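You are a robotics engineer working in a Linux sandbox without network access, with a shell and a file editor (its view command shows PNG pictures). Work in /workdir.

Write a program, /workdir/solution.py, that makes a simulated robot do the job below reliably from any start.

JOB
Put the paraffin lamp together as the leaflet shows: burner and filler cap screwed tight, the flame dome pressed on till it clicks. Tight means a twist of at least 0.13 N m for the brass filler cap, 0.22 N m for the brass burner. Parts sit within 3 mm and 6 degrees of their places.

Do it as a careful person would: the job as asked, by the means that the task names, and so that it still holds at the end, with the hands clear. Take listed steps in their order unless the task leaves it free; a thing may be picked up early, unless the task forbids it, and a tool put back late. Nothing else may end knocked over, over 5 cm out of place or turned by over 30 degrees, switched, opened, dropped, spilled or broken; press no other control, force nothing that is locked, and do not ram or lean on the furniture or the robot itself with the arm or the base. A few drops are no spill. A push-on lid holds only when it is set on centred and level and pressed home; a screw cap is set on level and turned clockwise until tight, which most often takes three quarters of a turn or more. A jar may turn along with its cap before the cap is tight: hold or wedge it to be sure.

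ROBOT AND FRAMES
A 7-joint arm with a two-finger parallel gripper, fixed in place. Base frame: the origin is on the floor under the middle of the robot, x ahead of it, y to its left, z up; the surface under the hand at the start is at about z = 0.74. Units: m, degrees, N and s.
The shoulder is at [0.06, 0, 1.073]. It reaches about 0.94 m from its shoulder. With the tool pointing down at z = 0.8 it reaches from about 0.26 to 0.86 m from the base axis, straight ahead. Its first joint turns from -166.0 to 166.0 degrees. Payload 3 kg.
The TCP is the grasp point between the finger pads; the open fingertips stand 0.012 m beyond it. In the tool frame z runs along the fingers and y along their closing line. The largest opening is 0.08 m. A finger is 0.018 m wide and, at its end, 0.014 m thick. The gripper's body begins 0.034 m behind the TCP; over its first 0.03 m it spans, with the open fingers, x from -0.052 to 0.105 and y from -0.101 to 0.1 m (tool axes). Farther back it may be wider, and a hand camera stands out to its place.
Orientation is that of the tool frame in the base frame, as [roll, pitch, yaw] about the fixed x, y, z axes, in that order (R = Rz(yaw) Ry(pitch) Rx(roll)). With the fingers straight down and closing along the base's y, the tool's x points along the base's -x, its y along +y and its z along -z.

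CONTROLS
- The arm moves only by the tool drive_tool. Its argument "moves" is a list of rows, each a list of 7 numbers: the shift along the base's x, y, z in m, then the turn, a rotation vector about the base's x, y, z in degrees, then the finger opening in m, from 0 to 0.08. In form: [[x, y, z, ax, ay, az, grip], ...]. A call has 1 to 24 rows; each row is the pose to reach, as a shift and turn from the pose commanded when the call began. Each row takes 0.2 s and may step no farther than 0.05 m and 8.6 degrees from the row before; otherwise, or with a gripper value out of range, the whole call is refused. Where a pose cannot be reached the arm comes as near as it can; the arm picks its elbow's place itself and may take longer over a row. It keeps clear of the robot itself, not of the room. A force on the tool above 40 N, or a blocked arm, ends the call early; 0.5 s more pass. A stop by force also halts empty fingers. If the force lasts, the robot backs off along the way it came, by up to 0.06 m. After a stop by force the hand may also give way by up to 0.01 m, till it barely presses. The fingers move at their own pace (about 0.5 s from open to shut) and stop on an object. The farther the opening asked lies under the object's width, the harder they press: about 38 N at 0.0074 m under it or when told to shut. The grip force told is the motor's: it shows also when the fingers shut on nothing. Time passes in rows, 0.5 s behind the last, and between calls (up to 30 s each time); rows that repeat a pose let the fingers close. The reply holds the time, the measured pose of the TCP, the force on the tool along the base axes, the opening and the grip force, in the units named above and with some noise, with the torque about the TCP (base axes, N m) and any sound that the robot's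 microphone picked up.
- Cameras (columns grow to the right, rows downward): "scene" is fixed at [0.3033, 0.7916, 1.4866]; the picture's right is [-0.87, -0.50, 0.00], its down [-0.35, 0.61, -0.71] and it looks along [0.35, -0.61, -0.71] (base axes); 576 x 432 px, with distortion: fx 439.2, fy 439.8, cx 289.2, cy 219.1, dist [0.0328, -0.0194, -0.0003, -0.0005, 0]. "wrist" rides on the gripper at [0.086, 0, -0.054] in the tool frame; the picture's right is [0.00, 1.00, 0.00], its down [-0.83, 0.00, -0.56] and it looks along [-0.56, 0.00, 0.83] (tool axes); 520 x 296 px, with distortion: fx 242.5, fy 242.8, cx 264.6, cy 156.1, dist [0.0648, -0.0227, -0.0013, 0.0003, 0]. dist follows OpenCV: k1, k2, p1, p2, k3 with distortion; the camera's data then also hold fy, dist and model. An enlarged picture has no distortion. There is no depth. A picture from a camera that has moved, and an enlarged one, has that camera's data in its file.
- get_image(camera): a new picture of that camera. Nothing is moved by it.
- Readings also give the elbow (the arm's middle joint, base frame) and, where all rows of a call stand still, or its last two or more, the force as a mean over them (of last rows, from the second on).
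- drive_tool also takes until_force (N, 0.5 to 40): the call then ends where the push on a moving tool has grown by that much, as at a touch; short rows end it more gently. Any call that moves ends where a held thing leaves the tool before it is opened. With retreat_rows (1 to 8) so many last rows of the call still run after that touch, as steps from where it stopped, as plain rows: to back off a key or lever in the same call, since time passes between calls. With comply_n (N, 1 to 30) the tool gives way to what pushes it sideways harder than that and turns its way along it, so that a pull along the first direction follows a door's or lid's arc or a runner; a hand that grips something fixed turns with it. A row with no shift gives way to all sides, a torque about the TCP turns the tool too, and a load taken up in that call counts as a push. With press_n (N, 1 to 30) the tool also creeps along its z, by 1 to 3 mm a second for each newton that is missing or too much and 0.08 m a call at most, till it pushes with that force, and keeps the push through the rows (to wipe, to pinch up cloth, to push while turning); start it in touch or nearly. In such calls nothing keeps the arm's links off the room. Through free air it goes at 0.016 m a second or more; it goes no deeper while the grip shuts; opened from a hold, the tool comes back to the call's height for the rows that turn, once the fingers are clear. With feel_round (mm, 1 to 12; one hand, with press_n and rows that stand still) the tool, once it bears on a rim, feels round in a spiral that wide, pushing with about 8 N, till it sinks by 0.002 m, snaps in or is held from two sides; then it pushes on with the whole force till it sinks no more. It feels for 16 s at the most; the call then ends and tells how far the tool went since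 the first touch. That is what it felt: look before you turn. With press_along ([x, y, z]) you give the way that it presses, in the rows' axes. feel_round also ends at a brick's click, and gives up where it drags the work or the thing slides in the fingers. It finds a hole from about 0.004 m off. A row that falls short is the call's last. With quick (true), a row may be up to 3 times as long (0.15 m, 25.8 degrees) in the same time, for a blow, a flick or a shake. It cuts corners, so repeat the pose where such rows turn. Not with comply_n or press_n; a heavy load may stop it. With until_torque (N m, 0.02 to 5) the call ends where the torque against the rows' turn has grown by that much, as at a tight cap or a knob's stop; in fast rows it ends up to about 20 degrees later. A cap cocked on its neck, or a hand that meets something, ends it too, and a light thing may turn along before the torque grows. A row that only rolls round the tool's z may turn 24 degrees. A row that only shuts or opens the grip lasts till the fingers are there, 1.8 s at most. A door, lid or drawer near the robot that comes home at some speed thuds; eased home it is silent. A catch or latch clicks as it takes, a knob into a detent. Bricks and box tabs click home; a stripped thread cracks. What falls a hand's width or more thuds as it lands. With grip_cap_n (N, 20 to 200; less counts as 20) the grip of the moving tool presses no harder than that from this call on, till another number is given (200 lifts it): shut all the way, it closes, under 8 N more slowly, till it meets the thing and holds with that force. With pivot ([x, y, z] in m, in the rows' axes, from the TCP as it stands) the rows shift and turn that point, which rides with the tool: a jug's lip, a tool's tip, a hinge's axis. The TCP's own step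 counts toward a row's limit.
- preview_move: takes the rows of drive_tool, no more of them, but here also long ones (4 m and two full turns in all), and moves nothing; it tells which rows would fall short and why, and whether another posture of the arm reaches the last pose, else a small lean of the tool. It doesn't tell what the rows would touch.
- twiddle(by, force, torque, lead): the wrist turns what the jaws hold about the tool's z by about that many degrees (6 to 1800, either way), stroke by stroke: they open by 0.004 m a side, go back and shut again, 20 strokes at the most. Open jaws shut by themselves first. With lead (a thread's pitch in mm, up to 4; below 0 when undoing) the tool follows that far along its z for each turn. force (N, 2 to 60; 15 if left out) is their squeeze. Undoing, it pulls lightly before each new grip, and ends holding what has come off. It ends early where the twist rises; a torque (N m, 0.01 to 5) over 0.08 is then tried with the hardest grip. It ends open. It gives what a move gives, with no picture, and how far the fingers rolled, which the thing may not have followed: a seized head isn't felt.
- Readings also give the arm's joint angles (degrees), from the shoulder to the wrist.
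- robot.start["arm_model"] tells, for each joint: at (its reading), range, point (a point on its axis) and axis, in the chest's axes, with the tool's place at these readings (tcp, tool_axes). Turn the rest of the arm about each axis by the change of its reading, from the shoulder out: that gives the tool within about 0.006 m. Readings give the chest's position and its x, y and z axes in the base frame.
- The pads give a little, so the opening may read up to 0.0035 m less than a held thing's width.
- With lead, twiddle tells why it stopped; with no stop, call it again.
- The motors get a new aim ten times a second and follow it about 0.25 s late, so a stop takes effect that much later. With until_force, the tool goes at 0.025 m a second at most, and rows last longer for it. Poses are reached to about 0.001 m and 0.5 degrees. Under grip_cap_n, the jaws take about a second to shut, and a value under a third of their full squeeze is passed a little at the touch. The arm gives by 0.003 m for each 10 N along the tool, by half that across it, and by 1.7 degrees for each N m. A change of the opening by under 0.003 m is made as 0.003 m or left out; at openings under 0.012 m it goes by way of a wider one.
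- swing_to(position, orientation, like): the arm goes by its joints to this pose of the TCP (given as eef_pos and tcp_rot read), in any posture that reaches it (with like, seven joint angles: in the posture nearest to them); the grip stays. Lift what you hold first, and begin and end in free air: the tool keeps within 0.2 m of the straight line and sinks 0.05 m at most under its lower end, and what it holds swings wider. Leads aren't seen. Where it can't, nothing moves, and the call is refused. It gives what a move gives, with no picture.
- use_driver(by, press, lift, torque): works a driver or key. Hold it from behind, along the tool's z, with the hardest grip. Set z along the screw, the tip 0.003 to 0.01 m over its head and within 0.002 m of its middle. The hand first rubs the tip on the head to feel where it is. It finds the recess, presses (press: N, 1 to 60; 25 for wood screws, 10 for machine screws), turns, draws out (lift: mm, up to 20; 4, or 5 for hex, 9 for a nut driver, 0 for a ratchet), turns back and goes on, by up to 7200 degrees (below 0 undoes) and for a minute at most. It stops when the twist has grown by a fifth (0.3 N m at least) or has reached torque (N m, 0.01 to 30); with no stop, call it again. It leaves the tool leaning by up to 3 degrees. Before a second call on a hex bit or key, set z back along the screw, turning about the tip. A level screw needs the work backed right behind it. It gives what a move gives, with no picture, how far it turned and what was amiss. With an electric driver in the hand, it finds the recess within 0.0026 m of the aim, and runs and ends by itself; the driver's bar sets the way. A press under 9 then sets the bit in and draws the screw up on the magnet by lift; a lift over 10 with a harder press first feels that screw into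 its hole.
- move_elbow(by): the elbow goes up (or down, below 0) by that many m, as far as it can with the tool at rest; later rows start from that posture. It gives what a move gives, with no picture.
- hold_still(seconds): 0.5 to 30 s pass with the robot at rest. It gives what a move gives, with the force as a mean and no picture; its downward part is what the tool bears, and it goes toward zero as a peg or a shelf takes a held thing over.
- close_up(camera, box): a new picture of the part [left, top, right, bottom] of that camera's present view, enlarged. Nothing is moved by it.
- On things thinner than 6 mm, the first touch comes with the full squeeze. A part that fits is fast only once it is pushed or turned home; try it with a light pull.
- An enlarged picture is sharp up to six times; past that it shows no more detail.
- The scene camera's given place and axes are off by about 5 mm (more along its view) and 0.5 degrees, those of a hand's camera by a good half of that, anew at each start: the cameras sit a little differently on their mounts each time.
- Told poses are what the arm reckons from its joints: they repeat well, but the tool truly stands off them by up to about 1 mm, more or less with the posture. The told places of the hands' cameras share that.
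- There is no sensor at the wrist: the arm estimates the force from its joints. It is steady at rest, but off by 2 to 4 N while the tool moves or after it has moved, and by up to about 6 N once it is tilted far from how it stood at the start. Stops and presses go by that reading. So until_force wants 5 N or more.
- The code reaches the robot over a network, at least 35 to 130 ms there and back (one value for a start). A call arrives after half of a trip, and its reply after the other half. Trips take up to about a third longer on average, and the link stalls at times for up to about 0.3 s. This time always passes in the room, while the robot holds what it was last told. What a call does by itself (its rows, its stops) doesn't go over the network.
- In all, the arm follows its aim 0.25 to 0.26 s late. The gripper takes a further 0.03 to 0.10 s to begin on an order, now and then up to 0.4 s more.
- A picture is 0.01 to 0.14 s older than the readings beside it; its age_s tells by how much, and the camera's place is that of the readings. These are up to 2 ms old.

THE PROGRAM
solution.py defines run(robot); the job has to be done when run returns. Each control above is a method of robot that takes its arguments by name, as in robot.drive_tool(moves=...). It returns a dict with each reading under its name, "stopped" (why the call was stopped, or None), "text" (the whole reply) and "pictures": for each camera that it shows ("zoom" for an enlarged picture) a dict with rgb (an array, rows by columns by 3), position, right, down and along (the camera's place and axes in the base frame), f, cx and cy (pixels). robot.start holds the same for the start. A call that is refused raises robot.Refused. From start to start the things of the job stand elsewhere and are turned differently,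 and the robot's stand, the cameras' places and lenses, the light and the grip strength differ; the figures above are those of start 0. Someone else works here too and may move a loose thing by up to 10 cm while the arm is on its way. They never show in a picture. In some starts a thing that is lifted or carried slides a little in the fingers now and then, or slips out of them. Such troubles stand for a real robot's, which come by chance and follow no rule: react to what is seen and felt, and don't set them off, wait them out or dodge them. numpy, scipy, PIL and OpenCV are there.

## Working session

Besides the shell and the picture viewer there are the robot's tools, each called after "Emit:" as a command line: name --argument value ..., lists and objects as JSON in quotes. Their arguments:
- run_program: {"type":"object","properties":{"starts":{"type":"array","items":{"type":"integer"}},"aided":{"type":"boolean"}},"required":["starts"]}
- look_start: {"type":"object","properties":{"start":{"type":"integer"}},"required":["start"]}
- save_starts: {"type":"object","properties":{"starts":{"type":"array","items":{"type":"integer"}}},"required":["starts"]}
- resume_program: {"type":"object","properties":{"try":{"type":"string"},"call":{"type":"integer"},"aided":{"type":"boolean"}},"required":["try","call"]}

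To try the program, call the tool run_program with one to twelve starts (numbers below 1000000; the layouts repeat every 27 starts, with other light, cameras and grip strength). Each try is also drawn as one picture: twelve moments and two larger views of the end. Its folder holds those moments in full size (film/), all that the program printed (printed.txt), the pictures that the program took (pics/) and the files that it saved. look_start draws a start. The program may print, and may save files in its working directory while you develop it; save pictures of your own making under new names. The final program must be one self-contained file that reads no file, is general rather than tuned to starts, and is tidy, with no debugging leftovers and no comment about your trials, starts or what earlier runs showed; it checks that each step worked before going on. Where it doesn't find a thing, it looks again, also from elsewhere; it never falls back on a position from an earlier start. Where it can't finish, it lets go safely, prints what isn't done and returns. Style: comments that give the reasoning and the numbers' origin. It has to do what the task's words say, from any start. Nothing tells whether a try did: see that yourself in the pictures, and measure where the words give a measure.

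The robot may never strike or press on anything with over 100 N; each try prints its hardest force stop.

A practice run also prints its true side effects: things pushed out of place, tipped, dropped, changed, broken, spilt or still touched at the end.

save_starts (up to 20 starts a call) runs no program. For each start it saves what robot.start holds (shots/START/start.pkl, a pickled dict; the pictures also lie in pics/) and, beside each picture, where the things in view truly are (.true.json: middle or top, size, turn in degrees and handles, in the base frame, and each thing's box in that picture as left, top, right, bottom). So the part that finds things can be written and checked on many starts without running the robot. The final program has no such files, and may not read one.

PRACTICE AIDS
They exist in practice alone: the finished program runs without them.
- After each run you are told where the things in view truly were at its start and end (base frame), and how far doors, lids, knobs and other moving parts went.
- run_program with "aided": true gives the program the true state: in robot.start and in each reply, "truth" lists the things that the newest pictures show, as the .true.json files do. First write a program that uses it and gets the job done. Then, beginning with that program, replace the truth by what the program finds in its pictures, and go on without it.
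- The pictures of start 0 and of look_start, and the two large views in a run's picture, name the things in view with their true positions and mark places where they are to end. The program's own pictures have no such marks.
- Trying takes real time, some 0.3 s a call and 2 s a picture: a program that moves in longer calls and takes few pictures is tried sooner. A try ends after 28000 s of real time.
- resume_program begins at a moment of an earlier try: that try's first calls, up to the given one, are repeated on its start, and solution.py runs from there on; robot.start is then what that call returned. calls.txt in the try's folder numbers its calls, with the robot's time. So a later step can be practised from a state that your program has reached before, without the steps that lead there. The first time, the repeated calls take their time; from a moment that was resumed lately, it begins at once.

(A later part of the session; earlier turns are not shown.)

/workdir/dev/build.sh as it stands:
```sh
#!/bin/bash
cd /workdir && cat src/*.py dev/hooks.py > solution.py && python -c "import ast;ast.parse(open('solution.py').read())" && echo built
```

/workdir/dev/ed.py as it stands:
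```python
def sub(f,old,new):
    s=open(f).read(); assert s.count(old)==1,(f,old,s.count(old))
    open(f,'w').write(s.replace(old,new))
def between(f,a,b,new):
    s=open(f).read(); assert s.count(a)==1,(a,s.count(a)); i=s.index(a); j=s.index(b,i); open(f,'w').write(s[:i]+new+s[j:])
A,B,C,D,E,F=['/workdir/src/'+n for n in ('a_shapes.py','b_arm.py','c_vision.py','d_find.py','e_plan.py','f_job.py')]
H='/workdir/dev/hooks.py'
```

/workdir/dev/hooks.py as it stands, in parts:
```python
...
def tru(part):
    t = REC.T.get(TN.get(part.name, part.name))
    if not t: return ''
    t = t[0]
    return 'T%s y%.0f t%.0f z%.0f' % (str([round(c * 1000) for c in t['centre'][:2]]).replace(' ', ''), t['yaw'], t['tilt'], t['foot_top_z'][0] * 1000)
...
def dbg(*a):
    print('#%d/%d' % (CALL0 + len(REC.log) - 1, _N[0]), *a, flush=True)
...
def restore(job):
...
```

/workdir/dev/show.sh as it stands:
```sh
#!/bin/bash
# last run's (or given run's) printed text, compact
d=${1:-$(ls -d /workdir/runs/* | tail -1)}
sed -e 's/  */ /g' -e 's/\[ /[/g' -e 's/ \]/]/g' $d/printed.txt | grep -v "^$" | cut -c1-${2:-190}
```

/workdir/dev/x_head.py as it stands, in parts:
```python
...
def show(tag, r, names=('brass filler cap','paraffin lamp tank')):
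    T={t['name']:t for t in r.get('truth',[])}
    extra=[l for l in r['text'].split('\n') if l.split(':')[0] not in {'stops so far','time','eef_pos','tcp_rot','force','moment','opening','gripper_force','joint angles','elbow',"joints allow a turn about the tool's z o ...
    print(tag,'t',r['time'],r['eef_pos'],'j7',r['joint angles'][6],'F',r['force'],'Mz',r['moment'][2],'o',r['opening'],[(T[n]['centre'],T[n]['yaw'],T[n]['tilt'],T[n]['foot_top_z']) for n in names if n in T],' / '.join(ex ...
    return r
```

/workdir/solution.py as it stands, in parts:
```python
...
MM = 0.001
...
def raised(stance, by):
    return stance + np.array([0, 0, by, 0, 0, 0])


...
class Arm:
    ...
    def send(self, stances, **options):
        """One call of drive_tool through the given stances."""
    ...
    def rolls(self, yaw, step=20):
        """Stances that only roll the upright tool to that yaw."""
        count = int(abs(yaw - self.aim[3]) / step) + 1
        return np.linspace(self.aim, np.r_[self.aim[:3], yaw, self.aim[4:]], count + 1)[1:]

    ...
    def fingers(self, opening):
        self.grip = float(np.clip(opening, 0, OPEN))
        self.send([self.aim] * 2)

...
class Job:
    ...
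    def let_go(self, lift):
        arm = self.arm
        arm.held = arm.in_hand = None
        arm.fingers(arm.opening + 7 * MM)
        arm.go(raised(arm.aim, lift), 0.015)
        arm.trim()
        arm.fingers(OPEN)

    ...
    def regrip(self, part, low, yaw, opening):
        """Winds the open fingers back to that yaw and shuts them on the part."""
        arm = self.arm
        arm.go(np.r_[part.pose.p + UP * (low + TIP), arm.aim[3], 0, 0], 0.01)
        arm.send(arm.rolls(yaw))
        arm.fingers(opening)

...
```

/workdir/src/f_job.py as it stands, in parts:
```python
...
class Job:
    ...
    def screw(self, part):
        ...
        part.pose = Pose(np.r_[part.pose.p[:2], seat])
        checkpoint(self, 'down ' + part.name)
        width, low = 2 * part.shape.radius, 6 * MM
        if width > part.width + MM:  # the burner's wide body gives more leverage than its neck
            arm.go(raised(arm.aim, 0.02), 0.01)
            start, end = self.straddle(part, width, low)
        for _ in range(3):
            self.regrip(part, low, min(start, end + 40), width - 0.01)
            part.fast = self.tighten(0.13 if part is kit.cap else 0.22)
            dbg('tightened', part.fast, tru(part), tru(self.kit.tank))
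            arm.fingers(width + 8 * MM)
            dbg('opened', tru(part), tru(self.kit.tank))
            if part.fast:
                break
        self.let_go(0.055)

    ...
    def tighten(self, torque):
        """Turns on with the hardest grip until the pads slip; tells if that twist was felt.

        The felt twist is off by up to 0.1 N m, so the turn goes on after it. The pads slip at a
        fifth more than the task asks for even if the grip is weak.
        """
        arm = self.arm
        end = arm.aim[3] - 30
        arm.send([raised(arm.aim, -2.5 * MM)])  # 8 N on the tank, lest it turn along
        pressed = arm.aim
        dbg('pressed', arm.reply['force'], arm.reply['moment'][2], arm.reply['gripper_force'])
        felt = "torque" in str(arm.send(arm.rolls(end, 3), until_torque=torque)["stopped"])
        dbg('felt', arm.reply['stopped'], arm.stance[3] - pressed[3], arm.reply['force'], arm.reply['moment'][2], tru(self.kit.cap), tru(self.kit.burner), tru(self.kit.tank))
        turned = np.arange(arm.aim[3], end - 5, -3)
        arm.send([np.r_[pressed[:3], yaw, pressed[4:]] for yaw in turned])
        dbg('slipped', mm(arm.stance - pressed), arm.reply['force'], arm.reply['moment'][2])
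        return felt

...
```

```bash
cd /workdir; dev/show.sh "" 230 | grep -v drive_tool | sed 's/; the commanded pose is now the measured one//'
```

```text
#233/0 free 0.02 stopped in row 4: the torque grew by the amount asked 6.2 0.05
#234/0 free 0.04 stopped in row 6: the torque grew by the amount asked 10.5 0.09
#235/0 free 0.06 None 17.8 -0.08
#236/0 free 0.09 stopped in row 3: the torque grew by the amount asked 3.9 0.18
#237/0 free 0.13 None 18.3 0.08
#241/0 firm 0.1 stopped in row 2: the torque grew by the amount asked 0.4 0.01 32.6 T[639,183] y63 t0 z824 T[680,216] y-142 t0 z740
#246/0 firm 0.13 stopped in row 3: the torque grew by the amount asked 0.8 -0.07 33.5 T[639,183] y63 t0 z824 T[680,216] y-142 t0 z740
#251/0 firm 0.16 stopped in row 2: the torque grew by the amount asked 0.3 0.0 33.5 T[639,183] y63 t0 z824 T[680,216] y-142 t0 z740
#256/0 firm 0.19 stopped in row 2: the torque grew by the amount asked -0.1 0.02 33.2 T[639,183] y63 t0 z824 T[680,216] y-142 t0 z740
#261/0 firm 0.22 stopped in row 2: the torque grew by the amount asked 0.4 -0.01 33.5 T[639,183] y63 t0 z824 T[680,216] y-142 t0 z740
#266/0 firm 0.26 stopped in row 3: the torque grew by the amount asked 2.1 0.17 33.4 T[639,183] y63 t0 z824 T[680,216] y-142 t0 z740
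#271/0 firm 0.3 stopped in row 7: the torque grew by the amount asked 7.6 -0.06 33.0 T[639,183] y63 t0 z824 T[680,215] y-142 t0 z740
#276/0 undone T[639,183] y93 t0 z824 T[680,216] y-142 t0 z740
#279/0 curve 0.04 stopped in row 3: the torque grew by the amount asked 2.5 -0.04 T[639,182] y90 t0 z824 T[680,215] y-141 t0 z740
#282/0 curve 0.06 stopped in row 3: the torque grew by the amount asked 0.9 0.1 T[639,182] y89 t0 z824 T[680,215] y-141 t0 z740
#285/0 curve 0.08 stopped in row 8: the torque grew by the amount asked 5.7 0.08 T[639,182] y83 t0 z824 T[680,215] y-141 t0 z740
#288/0 curve 0.1 stopped in row 20: the torque grew by the amount asked 17.6 0.0 T[639,182] y66 t0 z824 T[680,215] y-141 t0 z740
#291/0 curve 0.12 stopped in row 3: the torque grew by the amount asked 0.3 -0.18 T[639,182] y66 t0 z824 T[680,215] y-141 t0 z740
#294/0 curve 0.14 stopped in row 3: the torque grew by the amount asked 0.8 -0.1 T[639,182] y65 t0 z824 T[680,215] y-141 t0 z740
#297/0 curve 0.16 stopped in row 3: the torque grew by the amount asked 1.0 0.12 T[639,182] y65 t0 z824 T[680,215] y-141 t0 z740
#300/0 curve 0.18 stopped in row 2: the torque grew by the amount asked 0.6 -0.09 T[639,182] y64 t0 z824 T[680,215] y-141 t0 z740
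#303/0 curve 0.2 stopped in row 3: the torque grew by the amount asked 0.0 0.0 T[639,182] y64 t0 z824 T[680,215] y-141 t0 z740
The lamp is put together.
```

```bash
cd /workdir; cat > /tmp/e2.py <<'E'
import sys; sys.path.insert(0,'/workdir/dev')
from ed import *
sub(F,'''self.tighten(0.13 if part is kit.cap else 0.22)''','''self.tighten(1.25 * (0.13 if part is kit.cap else 0.22))''')
sub(F,'''        The felt twist is off by up to 0.1 N m, so the turn goes on after it. The pads slip at a
        fifth more than the task asks for even if the grip is weak.
''','''        The felt twist is off by up to 0.1 N m, so the turn goes on after it. Even a weak grip
        slips only at about 1.4 times the twist that the task asks for.
''')
E
python /tmp/e2.py; dev/build.sh
```

```text
built
```

Emit:
run_program --starts '[7,12,5,6]' --aided true

```text
start 7: the program ran to its end; ended at 836 s after 659 calls; force stops 0; side effects: none; picture: runs/027_start7/film.png
truly, at the start (base frame, m): paraffin lamp tank middle [0.721, 0.122, 0.787], turned -99.0 degrees; small red washer middle [0.755, -0.083, 0.746], turned -150.0 degrees; wick tube middle [0.694, 0.234, 0.777], turned -169.0 degrees; cork washer middle [0.492, 0.055, 0.756], turned -95.0 degrees; shade ring middle [0.78, -0.082, 0.747], turned -72.0 degrees; chimney holder middle [0.488, 0.385, 0.748], turned -161.0 degrees; glass chimney middle [0.714, 0.456, 0.81], turned -48.0 degrees; lamp shade middle [0.779, -0.269, 0.789], turned 93.0 degrees; brass filler cap middle [0.537, -0.141, 0.748], turned -79.0 degrees; brass burner middle [0.811, 0.314, 0.757], turned -34.0 degrees; steel flame dome middle [0.593, 0.623, 0.751], turned -116.0 degrees; washer board middle [0.49, 0.03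, 0.747], turned -95.0 degrees
truly, at the end (base frame, m): paraffin lamp tank middle [0.72, 0.123, 0.787], turned -100.0 degrees; shade ring middle [0.721, 0.123, 0.851], turned 17.0 degrees; chimney holder middle [0.721, 0.123, 0.856], turned 148.0 degrees; glass chimney middle [0.721, 0.123, 0.922], turned -4.0 degrees; lamp shade middle [0.722, 0.124, 0.897], turned 94.0 degrees; steel flame dome middle [0.72, 0.123, 0.869], turned -134.0 degrees; washer board middle [0.49, 0.03, 0.747], turned -95.0 degrees

start 12: the program ran to its end; ended at 770 s after 594 calls; force stops 0; side effects: none; picture: runs/027_start12/film.png
truly, at the start (base frame, m): paraffin lamp tank middle [0.549, 0.25, 0.787], turned -54.0 degrees; small red washer middle [0.718, 0.066, 0.753], turned -14.0 degrees; wick tube middle [0.805, 0.154, 0.777], turned -120.0 degrees; cork washer middle [0.519, 0.079, 0.756], turned -68.0 degrees; shade ring middle [0.768, 0.016, 0.747], turned -78.0 degrees; chimney holder middle [0.469, 0.488, 0.748], turned 48.0 degrees; glass chimney middle [0.64, 0.515, 0.81], turned -45.0 degrees; lamp shade middle [0.57, -0.133, 0.789], turned 173.0 degrees; brass filler cap middle [0.815, -0.254, 0.748], turned -16.0 degrees; brass burner middle [0.722, 0.438, 0.757], turned -121.0 degrees; steel flame dome middle [0.765, 0.308, 0.751], turned -72.0 degrees; wick block middle [0.58, 0.4, 0.763], turned -90.0 degrees
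truly, at the end (base frame, m): paraffin lamp tank middle [0.549, 0.249, 0.787], turned -56.0 degrees; shade ring middle [0.549, 0.248, 0.851], turned -70.0 degrees; chimney holder middle [0.549, 0.248, 0.856], turned 15.0 degrees; glass chimney middle [0.549, 0.248, 0.922], turned 10.0 degrees; lamp shade middle [0.549, 0.248, 0.897], turned -175.0 degrees; steel flame dome middle [0.549, 0.249, 0.869], turned -88.0 degrees; washer board middle [0.528, 0.056, 0.747], turned -68.0 degrees

start 5: the program ran to its end; ended at 720 s after 586 calls; force stops 0; side effects: none; picture: runs/027_start5/film.png
truly, at the start (base frame, m): paraffin lamp tank middle [0.39, -0.301, 0.787], turned -141.0 degrees; small red washer middle [0.583, -0.446, 0.742], turned -79.0 degrees; wick tube middle [0.686, -0.253, 0.777], turned 149.0 degrees; cork washer middle [0.436, -0.49, 0.756], turned -155.0 degrees; shade ring middle [0.479, -0.647, 0.747], turned -151.0 degrees; chimney holder middle [0.773, -0.199, 0.748], turned -54.0 degrees; glass chimney middle [0.668, -0.333, 0.81], turned 126.0 degrees; lamp shade middle [0.281, -0.745, 0.789], turned 90.0 degrees; brass filler cap middle [0.136, -0.44, 0.748], turned 53.0 degrees; brass burner middle [0.604, -0.566, 0.757], turned -74.0 degrees; steel flame dome middle [0.552, -0.076, 0.751], turned 101.0 degrees; wick block middle [0.587, -0.233, 0.763], turned -135.0 degrees; washer board middle [0.414, -0.501, 0.747], turned -155.0 degrees
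truly, at the end (base frame, m): paraffin lamp tank middle [0.388, -0.302, 0.787], turned -142.0 degrees; wick tube middle [0.388, -0.302, 0.831], turned -142.0 degrees; shade ring middle [0.389, -0.301, 0.851], turned 159.0 degrees; chimney holder middle [0.389, -0.301, 0.856], turned -11.0 degrees; glass chimney middle [0.388, -0.301, 0.922], turned -178.0 degrees; lamp shade middle [0.389, -0.301, 0.897], turned 71.0 degrees; steel flame dome middle [0.388, -0.302, 0.869], turned 47.0 degrees; wick block middle [0.587, -0.233, 0.763], turned -135.0 degrees

start 6: the program ran to its end; ended at 709 s after 579 calls; force stops 0; side effects: none; picture: runs/027_start6/film.png
truly, at the start (base frame, m): paraffin lamp tank middle [0.705, 0.058, 0.787], turned -89.0 degrees; small red washer middle [0.829, -0.066, 0.742], turned -128.0 degrees; wick tube middle [0.716, -0.094, 0.777], turned -179.0 degrees; cork washer middle [0.636, -0.067, 0.756], turned -73.0 degrees; shade ring middle [0.824, -0.179, 0.747], turned -90.0 degrees; chimney holder middle [0.643, 0.303, 0.748], turned 78.0 degrees; glass chimney middle [0.773, 0.431, 0.81], turned 178.0 degrees; lamp shade middle [0.71, -0.417, 0.789], turned -46.0 degrees; brass filler cap middle [0.849, -0.01, 0.748], turned -156.0 degrees; brass burner middle [0.597, 0.417, 0.757], turned -45.0 degrees; steel flame dome middle [0.828, 0.112, 0.751], turned 135.0 degrees; wick block middle [0.68, 0.2, 0.763], turned -90.0 degrees; washer board middle [0.644, -0.091, 0.747], turned -73.0 degrees
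truly, at the end (base frame, m): paraffin lamp tank middle [0.705, 0.058, 0.787], turned -89.0 degrees; shade ring middle [0.705, 0.058, 0.851], turned -92.0 degrees; glass chimney middle [0.705, 0.057, 0.922], turned -158.0 degrees; lamp shade middle [0.705, 0.058, 0.897], turned -49.0 degrees; brass filler cap middle [0.706, 0.005, 0.832], turned 140.0 degrees; washer board middle [0.642, -0.086, 0.747], turned -70.0 degrees
```

```bash
cd /workdir; cat > dev/brief.sh <<'E'
#!/bin/bash
for d in "$@"; do echo "##### $d"; /workdir/dev/show.sh $d 200 | grep -v " find " | grep -E "felt|tighten|Looking|real|MOVED|heard|lamp|SLID|short|pushed|set down|Stopped|Trace|Error|calibrated|hidden|stopped" | grep -v "grew by the amount" | sed 's/; the commanded pose is now the measured one//'; done
E
chmod +x dev/brief.sh; dev/brief.sh runs/027_start{7,12,5,6}
```

```text
##### runs/027_start7
#72/0 calibrated 0.95 [-1.6 1.9 -0.8] [-0.1 0.2 3.5] [721.3 123.1 739.7] [721.3 123.1 819.8] [712.8 70.8 819.8] T[721,122] y-99 t0 z740
#101/11 short [-0. -0.3 3.3 0.4 0.1 0.] [0.4, -0.1, 2.7] T[713,70] y-59 t0 z820
#114/15 pushed [-0.1 -0. 0.7 0. 0.1 -0.1] [1.5, 1.0, 2.3] T[710,71] y-60 t0 z820
Looking again: the red washer is no longer seen in the fingers.
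 #186 MOVED small red washer [0.71, 0.07, 0.83] t13 -> [0.71, 0.07, 0.822] t0, tcp [0.711, 0.0714, 0.8366] t=231.7
#186/38 pushed [-0.2 0.3 0.8 -0. 0.1 0.] [0.1, 1.3, 1.4] T[710,70] y-58 t0 z820
#264/58 tightened True T[711,71] y9 t0 z824 T[720,123] y-100 t0 z740
#437/112 tightened True T[720,123] y-11 t0 z824 T[720,123] y-100 t0 z740
#468/124 SLID
 #568 drive_tool t=724.1 p=[0.7206, 0.1236, 0.8932] F=[-0.9, -0.3, 5.3] o=0.0 g=22.6 | heard: snap
The lamp is put together.
real 975 s, cpu 136 s {'drive_tool': (237, 390), 'close_up': (358, 164), 'move_elbow': (1, 1), 'drive_tool/until_force': (54, 129), 'drive_tool/press_n': (9, 105)}
##### runs/027_start12
#68/0 calibrated 0.96 [-0.5 0.6 0.4] [-0.7 -0. -0.7] [548.2 248.7 738.4] [548.3 248.8 818.5] [579.3 205.8 818.5] T[549,250] y-54 t0 z740
#83/15 hidden red washer
#89/16 set down red washer [353.8 324.2 754.9 -33. -16.4 18.9]
#204/47 tightened True T[580,205] y37 t0 z824 T[549,249] y-55 t0 z740
#373/101 tightened True T[549,249] y-154 t0 z824 T[549,249] y-56 t0 z740
#405/113 SLID
 #502 drive_tool t=654.9 p=[0.5492, 0.248, 0.8922] F=[-0.9, -0.5, 2.3] o=0.0 g=21.8 | heard: snap
The lamp is put together.
real 856 s, cpu 105 s {'drive_tool': (220, 359), 'close_up': (310, 134), 'move_elbow': (2, 2), 'drive_tool/until_force': (54, 125), 'drive_tool/press_n': (8, 81)}
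##### runs/027_start5
#71/0 calibrated 0.96 [3.4 1.3 -4.9] [2.5 1. -1.8] [389.1 -300.8 739.6] [389.2 -300.8 819.8] [348.2 -334.4 819.8] T[390,-301] y-141 t0 z740
#178/31 tightened True T[348,-335] y56 t0 z824 T[389,-301] y-141 t0 z740
#355/85 tightened True T[388,-302] y-98 t0 z824 T[388,-302] y-142 t0 z740
#389/97 SLID
 #491 drive_tool t=603.9 p=[0.3881, -0.3014, 0.8927] F=[-3.6, 2.7, 9.9] o=0.0 g=28.2 | heard: snap
The lamp is put together.
real 829 s, cpu 108 s {'drive_tool': (210, 334), 'close_up': (304, 126), 'move_elbow': (14, 10), 'drive_tool/until_force': (50, 117), 'drive_tool/press_n': (8, 83)}
##### runs/027_start6
#76/0 calibrated 0.94 [3.2 -0.2 -0.5] [2.2 -0.5 -1.2] [705.6 58.6 739.2] [705.5 58.7 819.3] [706.8 5.7 819.4] T[705,58] y-89 t0 z740
#188/31 tightened True T[706,5] y141 t0 z824 T[705,58] y-89 t0 z740
#300/76 SLID
#356/85 tightened True T[705,58] y-50 t0 z824 T[705,58] y-89 t0 z740
#385/97 SLID
#388/98 SLID
 #484 drive_tool t=599.2 p=[0.706, 0.0583, 0.8933] F=[-1.5, 2.6, 5.5] o=0.0 g=22.3 | heard: snap
The lamp is put together.
real 822 s, cpu 102 s {'drive_tool': (210, 342), 'close_up': (310, 116), 'move_elbow': (1, 1), 'drive_tool/until_force': (50, 119), 'drive_tool/press_n': (8, 90)}
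```

```bash
cd /workdir; dev/show.sh runs/027_start7 200 | grep -v " find " | sed -n 1,62p | sed 's/; the commanded pose is now the measured one//'
```

```text
#32/0 filler [711.6 68.8 820.] [180.8 12.6]
#72/0 calibrated 0.95 [-1.6 1.9 -0.8] [-0.1 0.2 3.5] [721.3 123.1 739.7] [721.3 123.1 819.8] [712.8 70.8 819.8] T[721,122] y-99 t0 z740
== red washer call 72 t=70.8
#78/4 study red washer 0.95 [755.6 -81.6 743.8] moved [-1.8 1.7 3.8] tilt 0.2 T[755,-83] y-150 t0 z744
#78/4 grasp red washer [755.6 -81.6 756.2 -36.7 -0. 0.]
#81/5 measure red washer [755.6 -81.7 744.] moved [0.1 -0.2 0.] share 0.98 T[755,-83] y-150 t0 z744
#84/5 touch True [0.1 0.3 0.4 -0.1 0. -0.1]
#87/6 measure red washer [755.8 -81.3 743.6] moved [-0.2 0.8 -0.] share 0.99 T[755,-83] y-149 t0 z744
#88/6 gripped 26.0 0.6 [0.2 -0.2 0.6 -0.1 0.4 0.2]
#90/7 measure red washer [756.6 -81.4 743.6] moved [0.8 -0.1 -0.] share 0.99 T[755,-82] y-148 t0 z744
#90/7 in hand [-0.8 0.7 13.4] seen [-0.5 -0. 0.3] [0.1 -0.5 -0.]
#93/8 held red washer [-0.2 -0. 0.1] [-0.1 -0.2 -0.] share 0.98 was 0.99 o 26.2 [756.4 -82.1] 773.2 T[755,-83] y-148 t0 z774
#96/9 held red washer [0.3 -0. -0.2] [-0. 0.2 0.] share 0.99 was 1.00 o 26.2 [712.5 70.7] 859.5 T[712,69] y-65 t0 z860
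#97/10 measure filler neck [712.9 70.7 819.8] moved [0.1 -0. -0.] share 0.89 
#100/11 held red washer [0.3 -0. -0.2] [-0.1 0.3 0.] share 0.99 was 0.98 o 26.2 [712.9 70.7] 838.3 T[713,69] y-65 t0 z839
#100/11 over [-0. -0.1 0.4 0.3 -0. -0.1] T[713,69] y-65 t0 z839 
#101/11 short [-0. -0.3 3.3 0.4 0.1 0.] [0.4, -0.1, 2.7] T[713,70] y-59 t0 z820
 #102 drive_tool t=125.3 p=[0.7116, 0.0728, 0.8327] F=[1.4, 2.2, 9.6] o=0.0262 g=0.3 | the tool went since the first touch: [-0.0013, 0.0034, -0.0038]
#102/11 down [-1.3 3.2 -0.5 -0.5 -0.4 -0.2] [1.4, 2.2, 9.6] T[710,71] y-59 t0 z820
#111/15 study red washer 0.82 [710.5 71.9 819.7] moved [-2.4 1.2 -0.1] tilt 0.7 T[710,71] y-60 t0 z820
#114/15 pushed [-0.1 -0. 0.7 0. 0.1 -0.1] [1.5, 1.0, 2.3] T[710,71] y-60 t0 z820
#123/19 study red washer 0.82 [710.6 71.9 819.7] moved [-2.3 1.2 -0.1] tilt 0.7 T[710,71] y-60 t0 z820
#123/19 grasp red washer [710.6 71.9 832.1 16.3 0. 0.]
#126/20 measure red washer [710.6 71.9 819.6] moved [-0.1 -0.1 0.] share 0.95 T[710,71] y-60 t0 z820
#129/20 touch True [0.5 -0.3 0.7 0.2 0. 0.1]
#132/21 measure red washer [710.6 71.9 819.7] moved [0.2 0. 0.] share 0.95 T[710,71] y-60 t0 z820
#133/21 gripped 26.4 1.6 [-0.5 -0.2 0.8 -0.3 -0.1 0.1]
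#135/22 measure red washer [710.7 72. 819.7] moved [0. 0.1 0.] share 0.91 T[710,71] y-59 t0 z820
#135/22 in hand [-0.4 0.6 13.2] seen [0.3 0. -0.2] [0.1 0.2 -0.]
#138/23 held red washer [6.4 0.1 13.3] [0.1 -11.1 0.] share 0.41 was 0.16 o 26.0 [710.2 73.2] 849.9 T[710,70] y-59 t13 z824
Looking again: the red washer is no longer seen in the fingers.
#139/24 held red washer [6.9 0.4 13.2] [-0.2 -9. 0.] share 0.32 was 0.12 o 26.0 [710.2 73.2] 849.9 T[710,70] y-59 t13 z824
#176/24 filler [711.2 71.1 819.8] [153. 21.7]
#183/38 study red washer 0.87 [710.3 71.1 827.7] moved [-0.5 0.2 1.4] tilt 12.7 T[710,70] y-59 t13 z824
 #186 MOVED small red washer [0.71, 0.07, 0.83] t13 -> [0.71, 0.07, 0.822] t0, tcp [0.711, 0.0714, 0.8366] t=231.7
#186/38 pushed [-0.2 0.3 0.8 -0. 0.1 0.] [0.1, 1.3, 1.4] T[710,70] y-58 t0 z820
#195/42 study red washer 0.92 [710.5 71.1 819.8] moved [-0.7 0.1 -0.] tilt 0.1 T[710,70] y-58 t0 z820
== filler cap call 195 t=243.1
#201/46 study filler cap 0.81 [537.6 -140.5 739.6] moved [0.6 -0.4 -0.5] tilt 1.0 T[537,-141] y-79 t0 z740
#201/46 grasp filler cap [537.6 -140.5 754.6 -46.4 -0. 0.]
#204/47 measure filler cap [537.9 -140.3 739.8] moved [0.4 0.1 0.] share 0.85 T[537,-141] y-79 t0 z740
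#209/48 measure filler cap [537.7 -140.5 739.9] moved [-0.2 -0.3 0.] share 0.76 T[537,-141] y-79 t0 z740
#210/48 gripped 24.400000000000002 28.2 [0.1 0.1 0.5 -0.1 0.1 0.2]
#212/49 measure filler cap [538.4 -139.8 739.9] moved [0.7 0.7 0.] share 0.86 T[538,-141] y-80 t0 z740
#212/49 in hand [-0.5 0.7 15.4] seen [0.1 -0. -0.1] [0.2 -0.1 0.]
#215/50 held filler cap [-0.6 0.1 0.5] [-0.2 0.1 -0.] share 0.97 was 0.88 o 24.4 [538.9 -140.5] 769.6 T[538,-141] y-80 t0 z770
#218/51 held filler cap [-0.3 0.1 0.2] [-0.4 -0.6 -0.] share 0.95 was 0.83 o 24.4 [711.2 70.9] 858.9 T[711,70] y13 t0 z859
#220/52 measure filler neck [710.7 71.7 819.8] moved [-0.5 0.6 0.] share 0.95 
#223/53 held filler cap [-0.5 0.1 0.3] [-0.4 -0.7 -0.] share 0.91 was 0.77 o 24.4 [710.6 71.5] 837.5 T[711,70] y13 t0 z838
#223/53 over [-0.1 -0.2 -0.3 0.1 -0.1 -0.1] T[711,70] y13 t0 z838 
#224/53 down [-0.3 -0. 4.7 0.1 -0.1 -0.1] [-0.3, 0.2, 3.3] T[710,70] y12 t0 z828
#232/57 study filler cap 0.82 [711. 71.5 828.1] moved [0.3 -0.1 -0.2] tilt 0.5 T[710,70] y12 t0 z828
#232/57 sweep 206.27942516267711 -103.72057483732287
#236/58 measure filler cap [710.7 71.8 828.4] moved [-0.4 0.2 0.] share 0.71 T[710,70] y12 t0 z828
#242/58 stroke 285.0 [-0. -0. 1.5 -0.1 -0.1 0.1] [1.5, -0.8, 0.9] 17.0 T[710,70] y88 t0 z827 T[720,123] y-100 t0 z740
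#247/58 stroke 285.0 [-0. -0.4 1.5 -0.1 0.1 0.] [-0.3, -0.2, 6.3] 17.5 T[710,71] y162 t0 z826 T[720,123] y-100 t0 z740
#252/58 stroke 285.0 [-0.2 -0.5 1.5 0.1 0. -0.2] [-2.3, -1.6, 6.0] 17.5 T[710,71] y-119 t0 z825 T[720,123] y-100 t0 z740
#257/58 stroke 285.0 [-0. 0.5 1.5 0. 0.1 0.2] [-0.2, 1.0, 4.6] 17.2 T[710,71] y9 t0 z824 T[720,123] y-100 t0 z740
== down filler cap call 258 t=342.0
#262/58 pressed [-2.0, -0.9, 3.9] 0.01 24.3
 #263 drive_tool t=348.0 p=[0.7107, 0.0722, 0.8425] F=[-0.2, 1.1, 1.2] o=0.024 g=24.4 | stopped in row 4: the torque grew by the amount asked
#263/58 felt stopped in row 4: the torque grew by the amount asked -9.279425162677143 [-0.2, 1.1, 1.2] -0.06 T[711,71] y9 t0 z824 T[811,314] y-34 t0 z740 T[
```

```bash
cd /workdir; dev/show.sh runs/027_start6 200 | grep -v " find " | sed -n '/== cork/,/== burner/p' | sed 's/; the commanded pose is now the measured one//'; python - <<'E'
import pickle
log=pickle.load(open('runs/027_start6/rec.pkl','rb'))
last=None
for i,(n,kw,r) in enumerate(log):
    for t in r.get('truth',[]):
        if t['name']=='washer board':
            k=(t['centre'],t['yaw'])
            if k!=last: print(i,n,r.get('eef_pos'),k)
            last=k
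E
```

```text
== cork washer call 237 t=282.3
#243/55 study cork washer 0.86 [637.2 -66.6 753.3] moved [-0.7 0.2 -0.4] tilt 0.2 T[636,-67] y-73 t0 z754
#243/55 grasp cork washer [637.2 -66.6 765.7 63.4 0. 0.]
#245/56 measure cork washer [637.2 -66.5 753.8] moved [0.2 0.4 -0.] share 0.90 T[636,-67] y-73 t0 z754
#248/56 touch True [0.1 0.2 0.6 -0.1 -0.2 0.1]
#251/57 measure cork washer [636.9 -66.4 753.8] moved [-0.3 0.2 -0.] share 0.87 T[636,-66] y-72 t0 z754
#252/57 gripped 40.0 18.4 [0.1 0. 0.6 0.4 0.3 -0.4]
#254/58 measure cork washer [638.6 -65.5 753.8] moved [1.7 0.9 -0.] share 0.79 T[638,-66] y-71 t0 z754
#254/58 in hand [-1.7 -0.6 13.4] seen [-0.3 -0. 0.3] [0.3 0.2 -0.]
#257/59 held cork washer [0.1 -0. -0.1] [0. -0. -0.] share 0.82 was 0.82 o 40.0 [638.4 -65.4] 783.5 T[637,-66] y-71 t0 z784
#260/60 held cork washer [0.1 0. -0.1] [0. 0.1 0.] share 0.75 was 0.75 o 40.0 [706. 58.3] 893.0 T[705,58] y-79 t0 z893
#261/61 measure burner neck [705.6 58.4 819.3] moved [-0.2 -0. 0.] share 0.89 
#264/62 held cork washer [0.1 0. -0.1] [0. -0. -0.] share 0.80 was 0.80 o 40.0 [705.9 58.5] 872.7 T[705,58] y-79 t0 z873
#267/63 held cork washer [0. 0. -0.1] [0. -0. -0.] share 0.73 was 0.74 o 40.0 [706.1 58.7] 835.8 T[705,58] y-79 t0 z836
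#267/63 over [0.4 0.2 0.4 0. 0.1 0.] T[705,58] y-79 t0 z836 
#268/63 down [0.1 -0.2 3.8 0. 0.1 0.] [-0.7, 1.1, 3.6] T[705,58] y-79 t0 z823
#277/67 study cork washer 0.94 [705.8 58. 819.5] moved [0.1 -0.4 0.2] tilt 0.3 T[705,58] y-79 t0 z820
== burner call 277 t=325.1
0 start [0.4897, 0.0933, 1.039] ([0.644, -0.091, 0.747], -73.0)
249 drive_tool [0.6373, -0.0664, 0.7667] ([0.644, -0.09, 0.747], -72.0)
252 drive_tool [0.6373, -0.0665, 0.7668] ([0.642, -0.086, 0.747], -70.0)
```

```bash
cd /workdir; cat > dev/exp.py <<'E'
def _exp(self):
    restore(self)
    arm, kit = self.arm, self.kit; part = kit.cap
    T = lambda: (tru(part), tru(kit.tank))
    y0 = arm.aim[3] + 100
    for low, press in ((6, 0), (6, 2.5), (3, 0), (6, 5)):
        for t in (0.13, 0.16, 0.19, 0.22):
            self.regrip(part, low * MM, y0, 0.015)
            arm.send([raised(arm.aim, -press * MM)]); a = arm.aim; f = arm.reply['force']; m0 = arm.reply['moment'][2]
            r = arm.send(arm.rolls(y0 - 12, 1.5), until_torque=t)
            ang = y0 - arm.stance[3]
            ms = []
            for k in range(3):
                y = arm.aim[3]
                ms.append(arm.send([np.r_[a[:3], y - d, a[4:]] for d in (3, 6, 9, 12)])['moment'][2])
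            dbg('firm', low, press, t, bool(r['stopped']), '%.1f' % ang, 'F', f[2], arm.reply['force'][2], 'M', m0, ms, '%.3f' % np.mean(ms), r['gripper_force'], *T())
            arm.fingers(0.033)
    self.let_go(0.055)
Job.assemble = _exp
E
cat src/*.py dev/hooks.py dev/exp.py > solution.py; echo /workdir/runs/027_start7/ck_down_filler_cap.pkl > dev/resume.txt
```

```text
(no output)
```

Emit:
resume_program --try "027_start7" --call 258 --aided true

```text
start 7: the program ran to its end; ended at 546 s after 152 calls; force stops 0; side effects: none; picture: runs/028_start7/film.png
truly, at the start (base frame, m): paraffin lamp tank middle [0.721, 0.122, 0.787], turned -99.0 degrees; small red washer middle [0.755, -0.083, 0.746], turned -150.0 degrees; wick tube middle [0.694, 0.234, 0.777], turned -169.0 degrees; cork washer middle [0.492, 0.055, 0.756], turned -95.0 degrees; shade ring middle [0.78, -0.082, 0.747], turned -72.0 degrees; chimney holder middle [0.488, 0.385, 0.748], turned -161.0 degrees; glass chimney middle [0.714, 0.456, 0.81], turned -48.0 degrees; lamp shade middle [0.779, -0.269, 0.789], turned 93.0 degrees; brass filler cap middle [0.537, -0.141, 0.748], turned -79.0 degrees; brass burner middle [0.811, 0.314, 0.757], turned -34.0 degrees; steel flame dome middle [0.593, 0.623, 0.751], turned -116.0 degrees; washer board middle [0.49, 0.03, 0.747], turned -95.0 degrees
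truly, at the end (base frame, m): paraffin lamp tank middle [0.72, 0.123, 0.787], turned -102.0 degrees; small red washer middle [0.709, 0.07, 0.822], turned -64.0 degrees; wick tube middle [0.694, 0.234, 0.777], turned -169.0 degrees; cork washer middle [0.492, 0.055, 0.756], turned -95.0 degrees; shade ring middle [0.78, -0.082, 0.747], turned -72.0 degrees; chimney holder middle [0.488, 0.385, 0.748], turned -161.0 degrees; glass chimney middle [0.714, 0.456, 0.81], turned -48.0 degrees; lamp shade middle [0.779, -0.269, 0.789], turned 93.0 degrees; brass filler cap middle [0.709, 0.071, 0.832], turned 1.0 degrees; brass burner middle [0.811, 0.314, 0.757], turned -34.0 degrees; steel flame dome middle [0.593, 0.623, 0.751], turned -116.0 degrees; washer board middle [0.49, 0.03, 0.747], turned -95.0 degrees
```

```bash
cd /workdir; dev/show.sh "" 230 | grep -v drive_tool | sed 's/; the commanded pose is now the measured one//'; grep -h "felt" runs/027_*/printed.txt | sed 's/; the commanded pose is now the measured one//' | cut -c1-130;  grep -h "slipped\|pressed" runs/027_*/printed.txt
```

```text
#267/0 firm 6 0 0.13 True -0.0 F 2.6 4.6 M -0.12 [0.18, 0.15, 0.5] 0.277 25.2 T[710,71] y8 t0 z824 T[720,123] y-100 t0 z740
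#276/0 firm 6 0 0.16 True 4.8 F 2.6 1.4 M 0.0 [0.15, 0.07, 0.33] 0.183 26.3 T[711,71] y8 t0 z824 T[720,123] y-100 t0 z740
#285/0 firm 6 0 0.19 False 11.6 F 1.9 1.1 M 0.29 [0.12, 0.22, 0.21] 0.183 26.1 T[710,71] y7 t0 z824 T[720,123] y-100 t0 z740
#294/0 firm 6 0 0.22 False 11.5 F 0.7 2.0 M 0.13 [0.13, 0.32, 0.1] 0.183 25.2 T[710,71] y6 t0 z824 T[720,123] y-100 t0 z740
#303/0 firm 6 2.5 0.13 True 2.7 F 4.9 1.6 M -0.06 [0.14, 0.27, 0.16] 0.190 25.9 T[710,71] y5 t0 z824 T[720,123] y-100 t0 z740
#312/0 firm 6 2.5 0.16 True 10.1 F 6.0 4.3 M 0.06 [0.26, 0.2, 0.22] 0.227 26.7 T[710,71] y5 t0 z824 T[720,123] y-101 t0 z740
#321/0 firm 6 2.5 0.19 False 11.5 F 5.3 2.0 M 0.19 [0.17, 0.17, 0.11] 0.150 25.5 T[710,71] y4 t0 z824 T[720,123] y-101 t0 z740
#330/0 firm 6 2.5 0.22 True 5.1 F 4.7 4.0 M 0.06 [0.18, 0.25, 0.45] 0.293 25.1 T[710,71] y4 t0 z824 T[720,123] y-101 t0 z740
#339/0 firm 3 0 0.13 True 0.8 F 2.9 1.0 M -0.06 [0.3, 0.1, 0.13] 0.177 26.1 T[710,71] y4 t0 z824 T[720,123] y-101 t0 z740
#348/0 firm 3 0 0.16 True 6.8 F 2.6 2.9 M 0.09 [0.23, 0.23, 0.12] 0.193 25.4 T[710,71] y4 t0 z824 T[720,123] y-101 t0 z740
#357/0 firm 3 0 0.19 True 7.7 F 2.8 3.6 M 0.11 [0.33, 0.12, 0.12] 0.190 25.6 T[710,71] y3 t0 z824 T[720,123] y-101 t0 z740
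#366/0 firm 3 0 0.22 True 2.1 F 2.8 1.2 M -0.15 [0.19, 0.11, 0.07] 0.123 26.4 T[710,71] y3 t0 z824 T[720,123] y-101 t0 z740
#375/0 firm 6 5 0.13 True 10.3 F 9.8 10.9 M 0.08 [0.23, 0.19, 0.22] 0.213 25.5 T[710,71] y3 t0 z824 T[720,123] y-101 t0 z740
#384/0 firm 6 5 0.16 True 5.8 F 10.1 10.5 M 0.04 [0.19, 0.05, 0.24] 0.160 25.6 T[710,71] y3 t0 z824 T[720,123] y-101 t0 z740
#393/0 firm 6 5 0.19 False 11.4 F 10.5 7.3 M 0.13 [0.22, 0.19, 0.2] 0.203 26.1 T[709,71] y1 t0 z824 T[720,122] y-102 t0 z740
#402/0 firm 6 5 0.22 True 3.1 F 12.5 12.6 M -0.09 [0.26, 0.24, 0.21] 0.237 25.4 T[709,71] y1 t0 z824 T[720,123] y-102 t0 z740
The lamp is put together.
#203/47 felt stopped in row 2: the torque grew by the amount asked -0.7959188982739391 [-1.0, -0.3, 1.8] -0.23 T[580,205] y38 t0 z
#372/101 felt stopped in row 3: the torque grew by the amount asked -1.566860486870283 [-1.6, -1.8, 0.8] 0.02 T[579,205] y37 t0 z8
#177/31 felt stopped in row 2: the torque grew by the amount asked -1.0373919884890626 [1.6, 0.1, 1.3] -0.04 T[348,-335] y57 t0 z8
#354/85 felt stopped in row 3: the torque grew by the amount asked -6.310904416411821 [0.8, -2.1, -0.3] -0.55 T[347,-335] y55 t0 z
#187/31 felt stopped in row 2: the torque grew by the amount asked -1.6864391773048766 [1.4, 1.2, 0.9] 0.03 T[706,5] y141 t0 z824 
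#355/85 felt stopped in row 7: the torque grew by the amount asked -14.737320485920684 [0.4, 3.0, 1.1] -0.05 T[706,5] y140 t0 z824
#263/58 felt stopped in row 4: the torque grew by the amount asked -9.279425162677143 [-0.2, 1.1, 1.2] -0.06 T[711,71] y9 t0 z824 
#436/112 felt stopped in row 2: the torque grew by the amount asked -0.5221389106187928 [0.1, -1.3, 1.2] -0.22 T[711,71] y9 t0 z82
#202/47 pressed [-3.3, -1.5, 4.7] -0.04 27.4
#204/47 slipped [  0.3  -0.1   1.4 -32.9   0.3  -0.1] [-1.2, -0.5, 5.4] 0.15
#371/101 pressed [-2.4, -0.8, 6.7] -0.04 29.0
#373/101 slipped [ -0.1   1.    1.4 -33.3   0.   -0.1] [-0.5, -0.8, 4.0] 0.51
#502/150 pressed [ 0.3  0.5  1.7 -0.1  0.1 -0.1] [-0.9, -0.5, 2.3]
#176/31 pressed [-1.4, 1.5, 6.3] 0.06 32.0
#178/31 slipped [  0.1  -0.1   2.6 -32.9  -0.   -0.1] [-0.7, 3.0, 11.1] 0.11
#353/85 pressed [-2.0, 0.5, 9.9] -0.08 34.0
#355/85 slipped [  0.7  -0.1   1.2 -32.3   0.   -0.1] [1.4, -0.6, 4.4] 0.25
#491/134 pressed [-0.1  0.2  0.9 -0.1 -0.   0.1] [-3.6, 2.7, 9.9]
#186/31 pressed [-1.8, 1.7, 5.4] 0.1 27.0
#188/31 slipped [ -0.5  -0.4   3.4 -34.1  -0.    0. ] [-5.1, 0.1, 8.2] 0.21
#354/85 pressed [-4.9, 1.7, 8.6] 0.11 30.7
#356/85 slipped [  0.6   1.1   0.8 -32.6  -0.   -0.1] [-0.7, 3.9, 4.3] 0.48
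#484/134 pressed [ 0.2 -0.1  2.  -0.1  0.1  0. ] [-1.5, 2.6, 5.5]
#262/58 pressed [-2.0, -0.9, 3.9] 0.01 24.3
#264/58 slipped [  0.2  -0.5   2.8 -32.9   0.1   0. ] [-3.1, -1.6, 8.0] 0.29
#435/112 pressed [-2.2, -1.7, 5.5] -0.03 26.9
#437/112 slipped [  0.4  -0.2   1.1 -32.6  -0.1  -0.2] [3.9, -0.8, 3.2] 0.49
#568/161 pressed [ 0.4 -0.3  1.4 -0.   0.1 -0. ] [-0.9, -0.3, 5.3]
```

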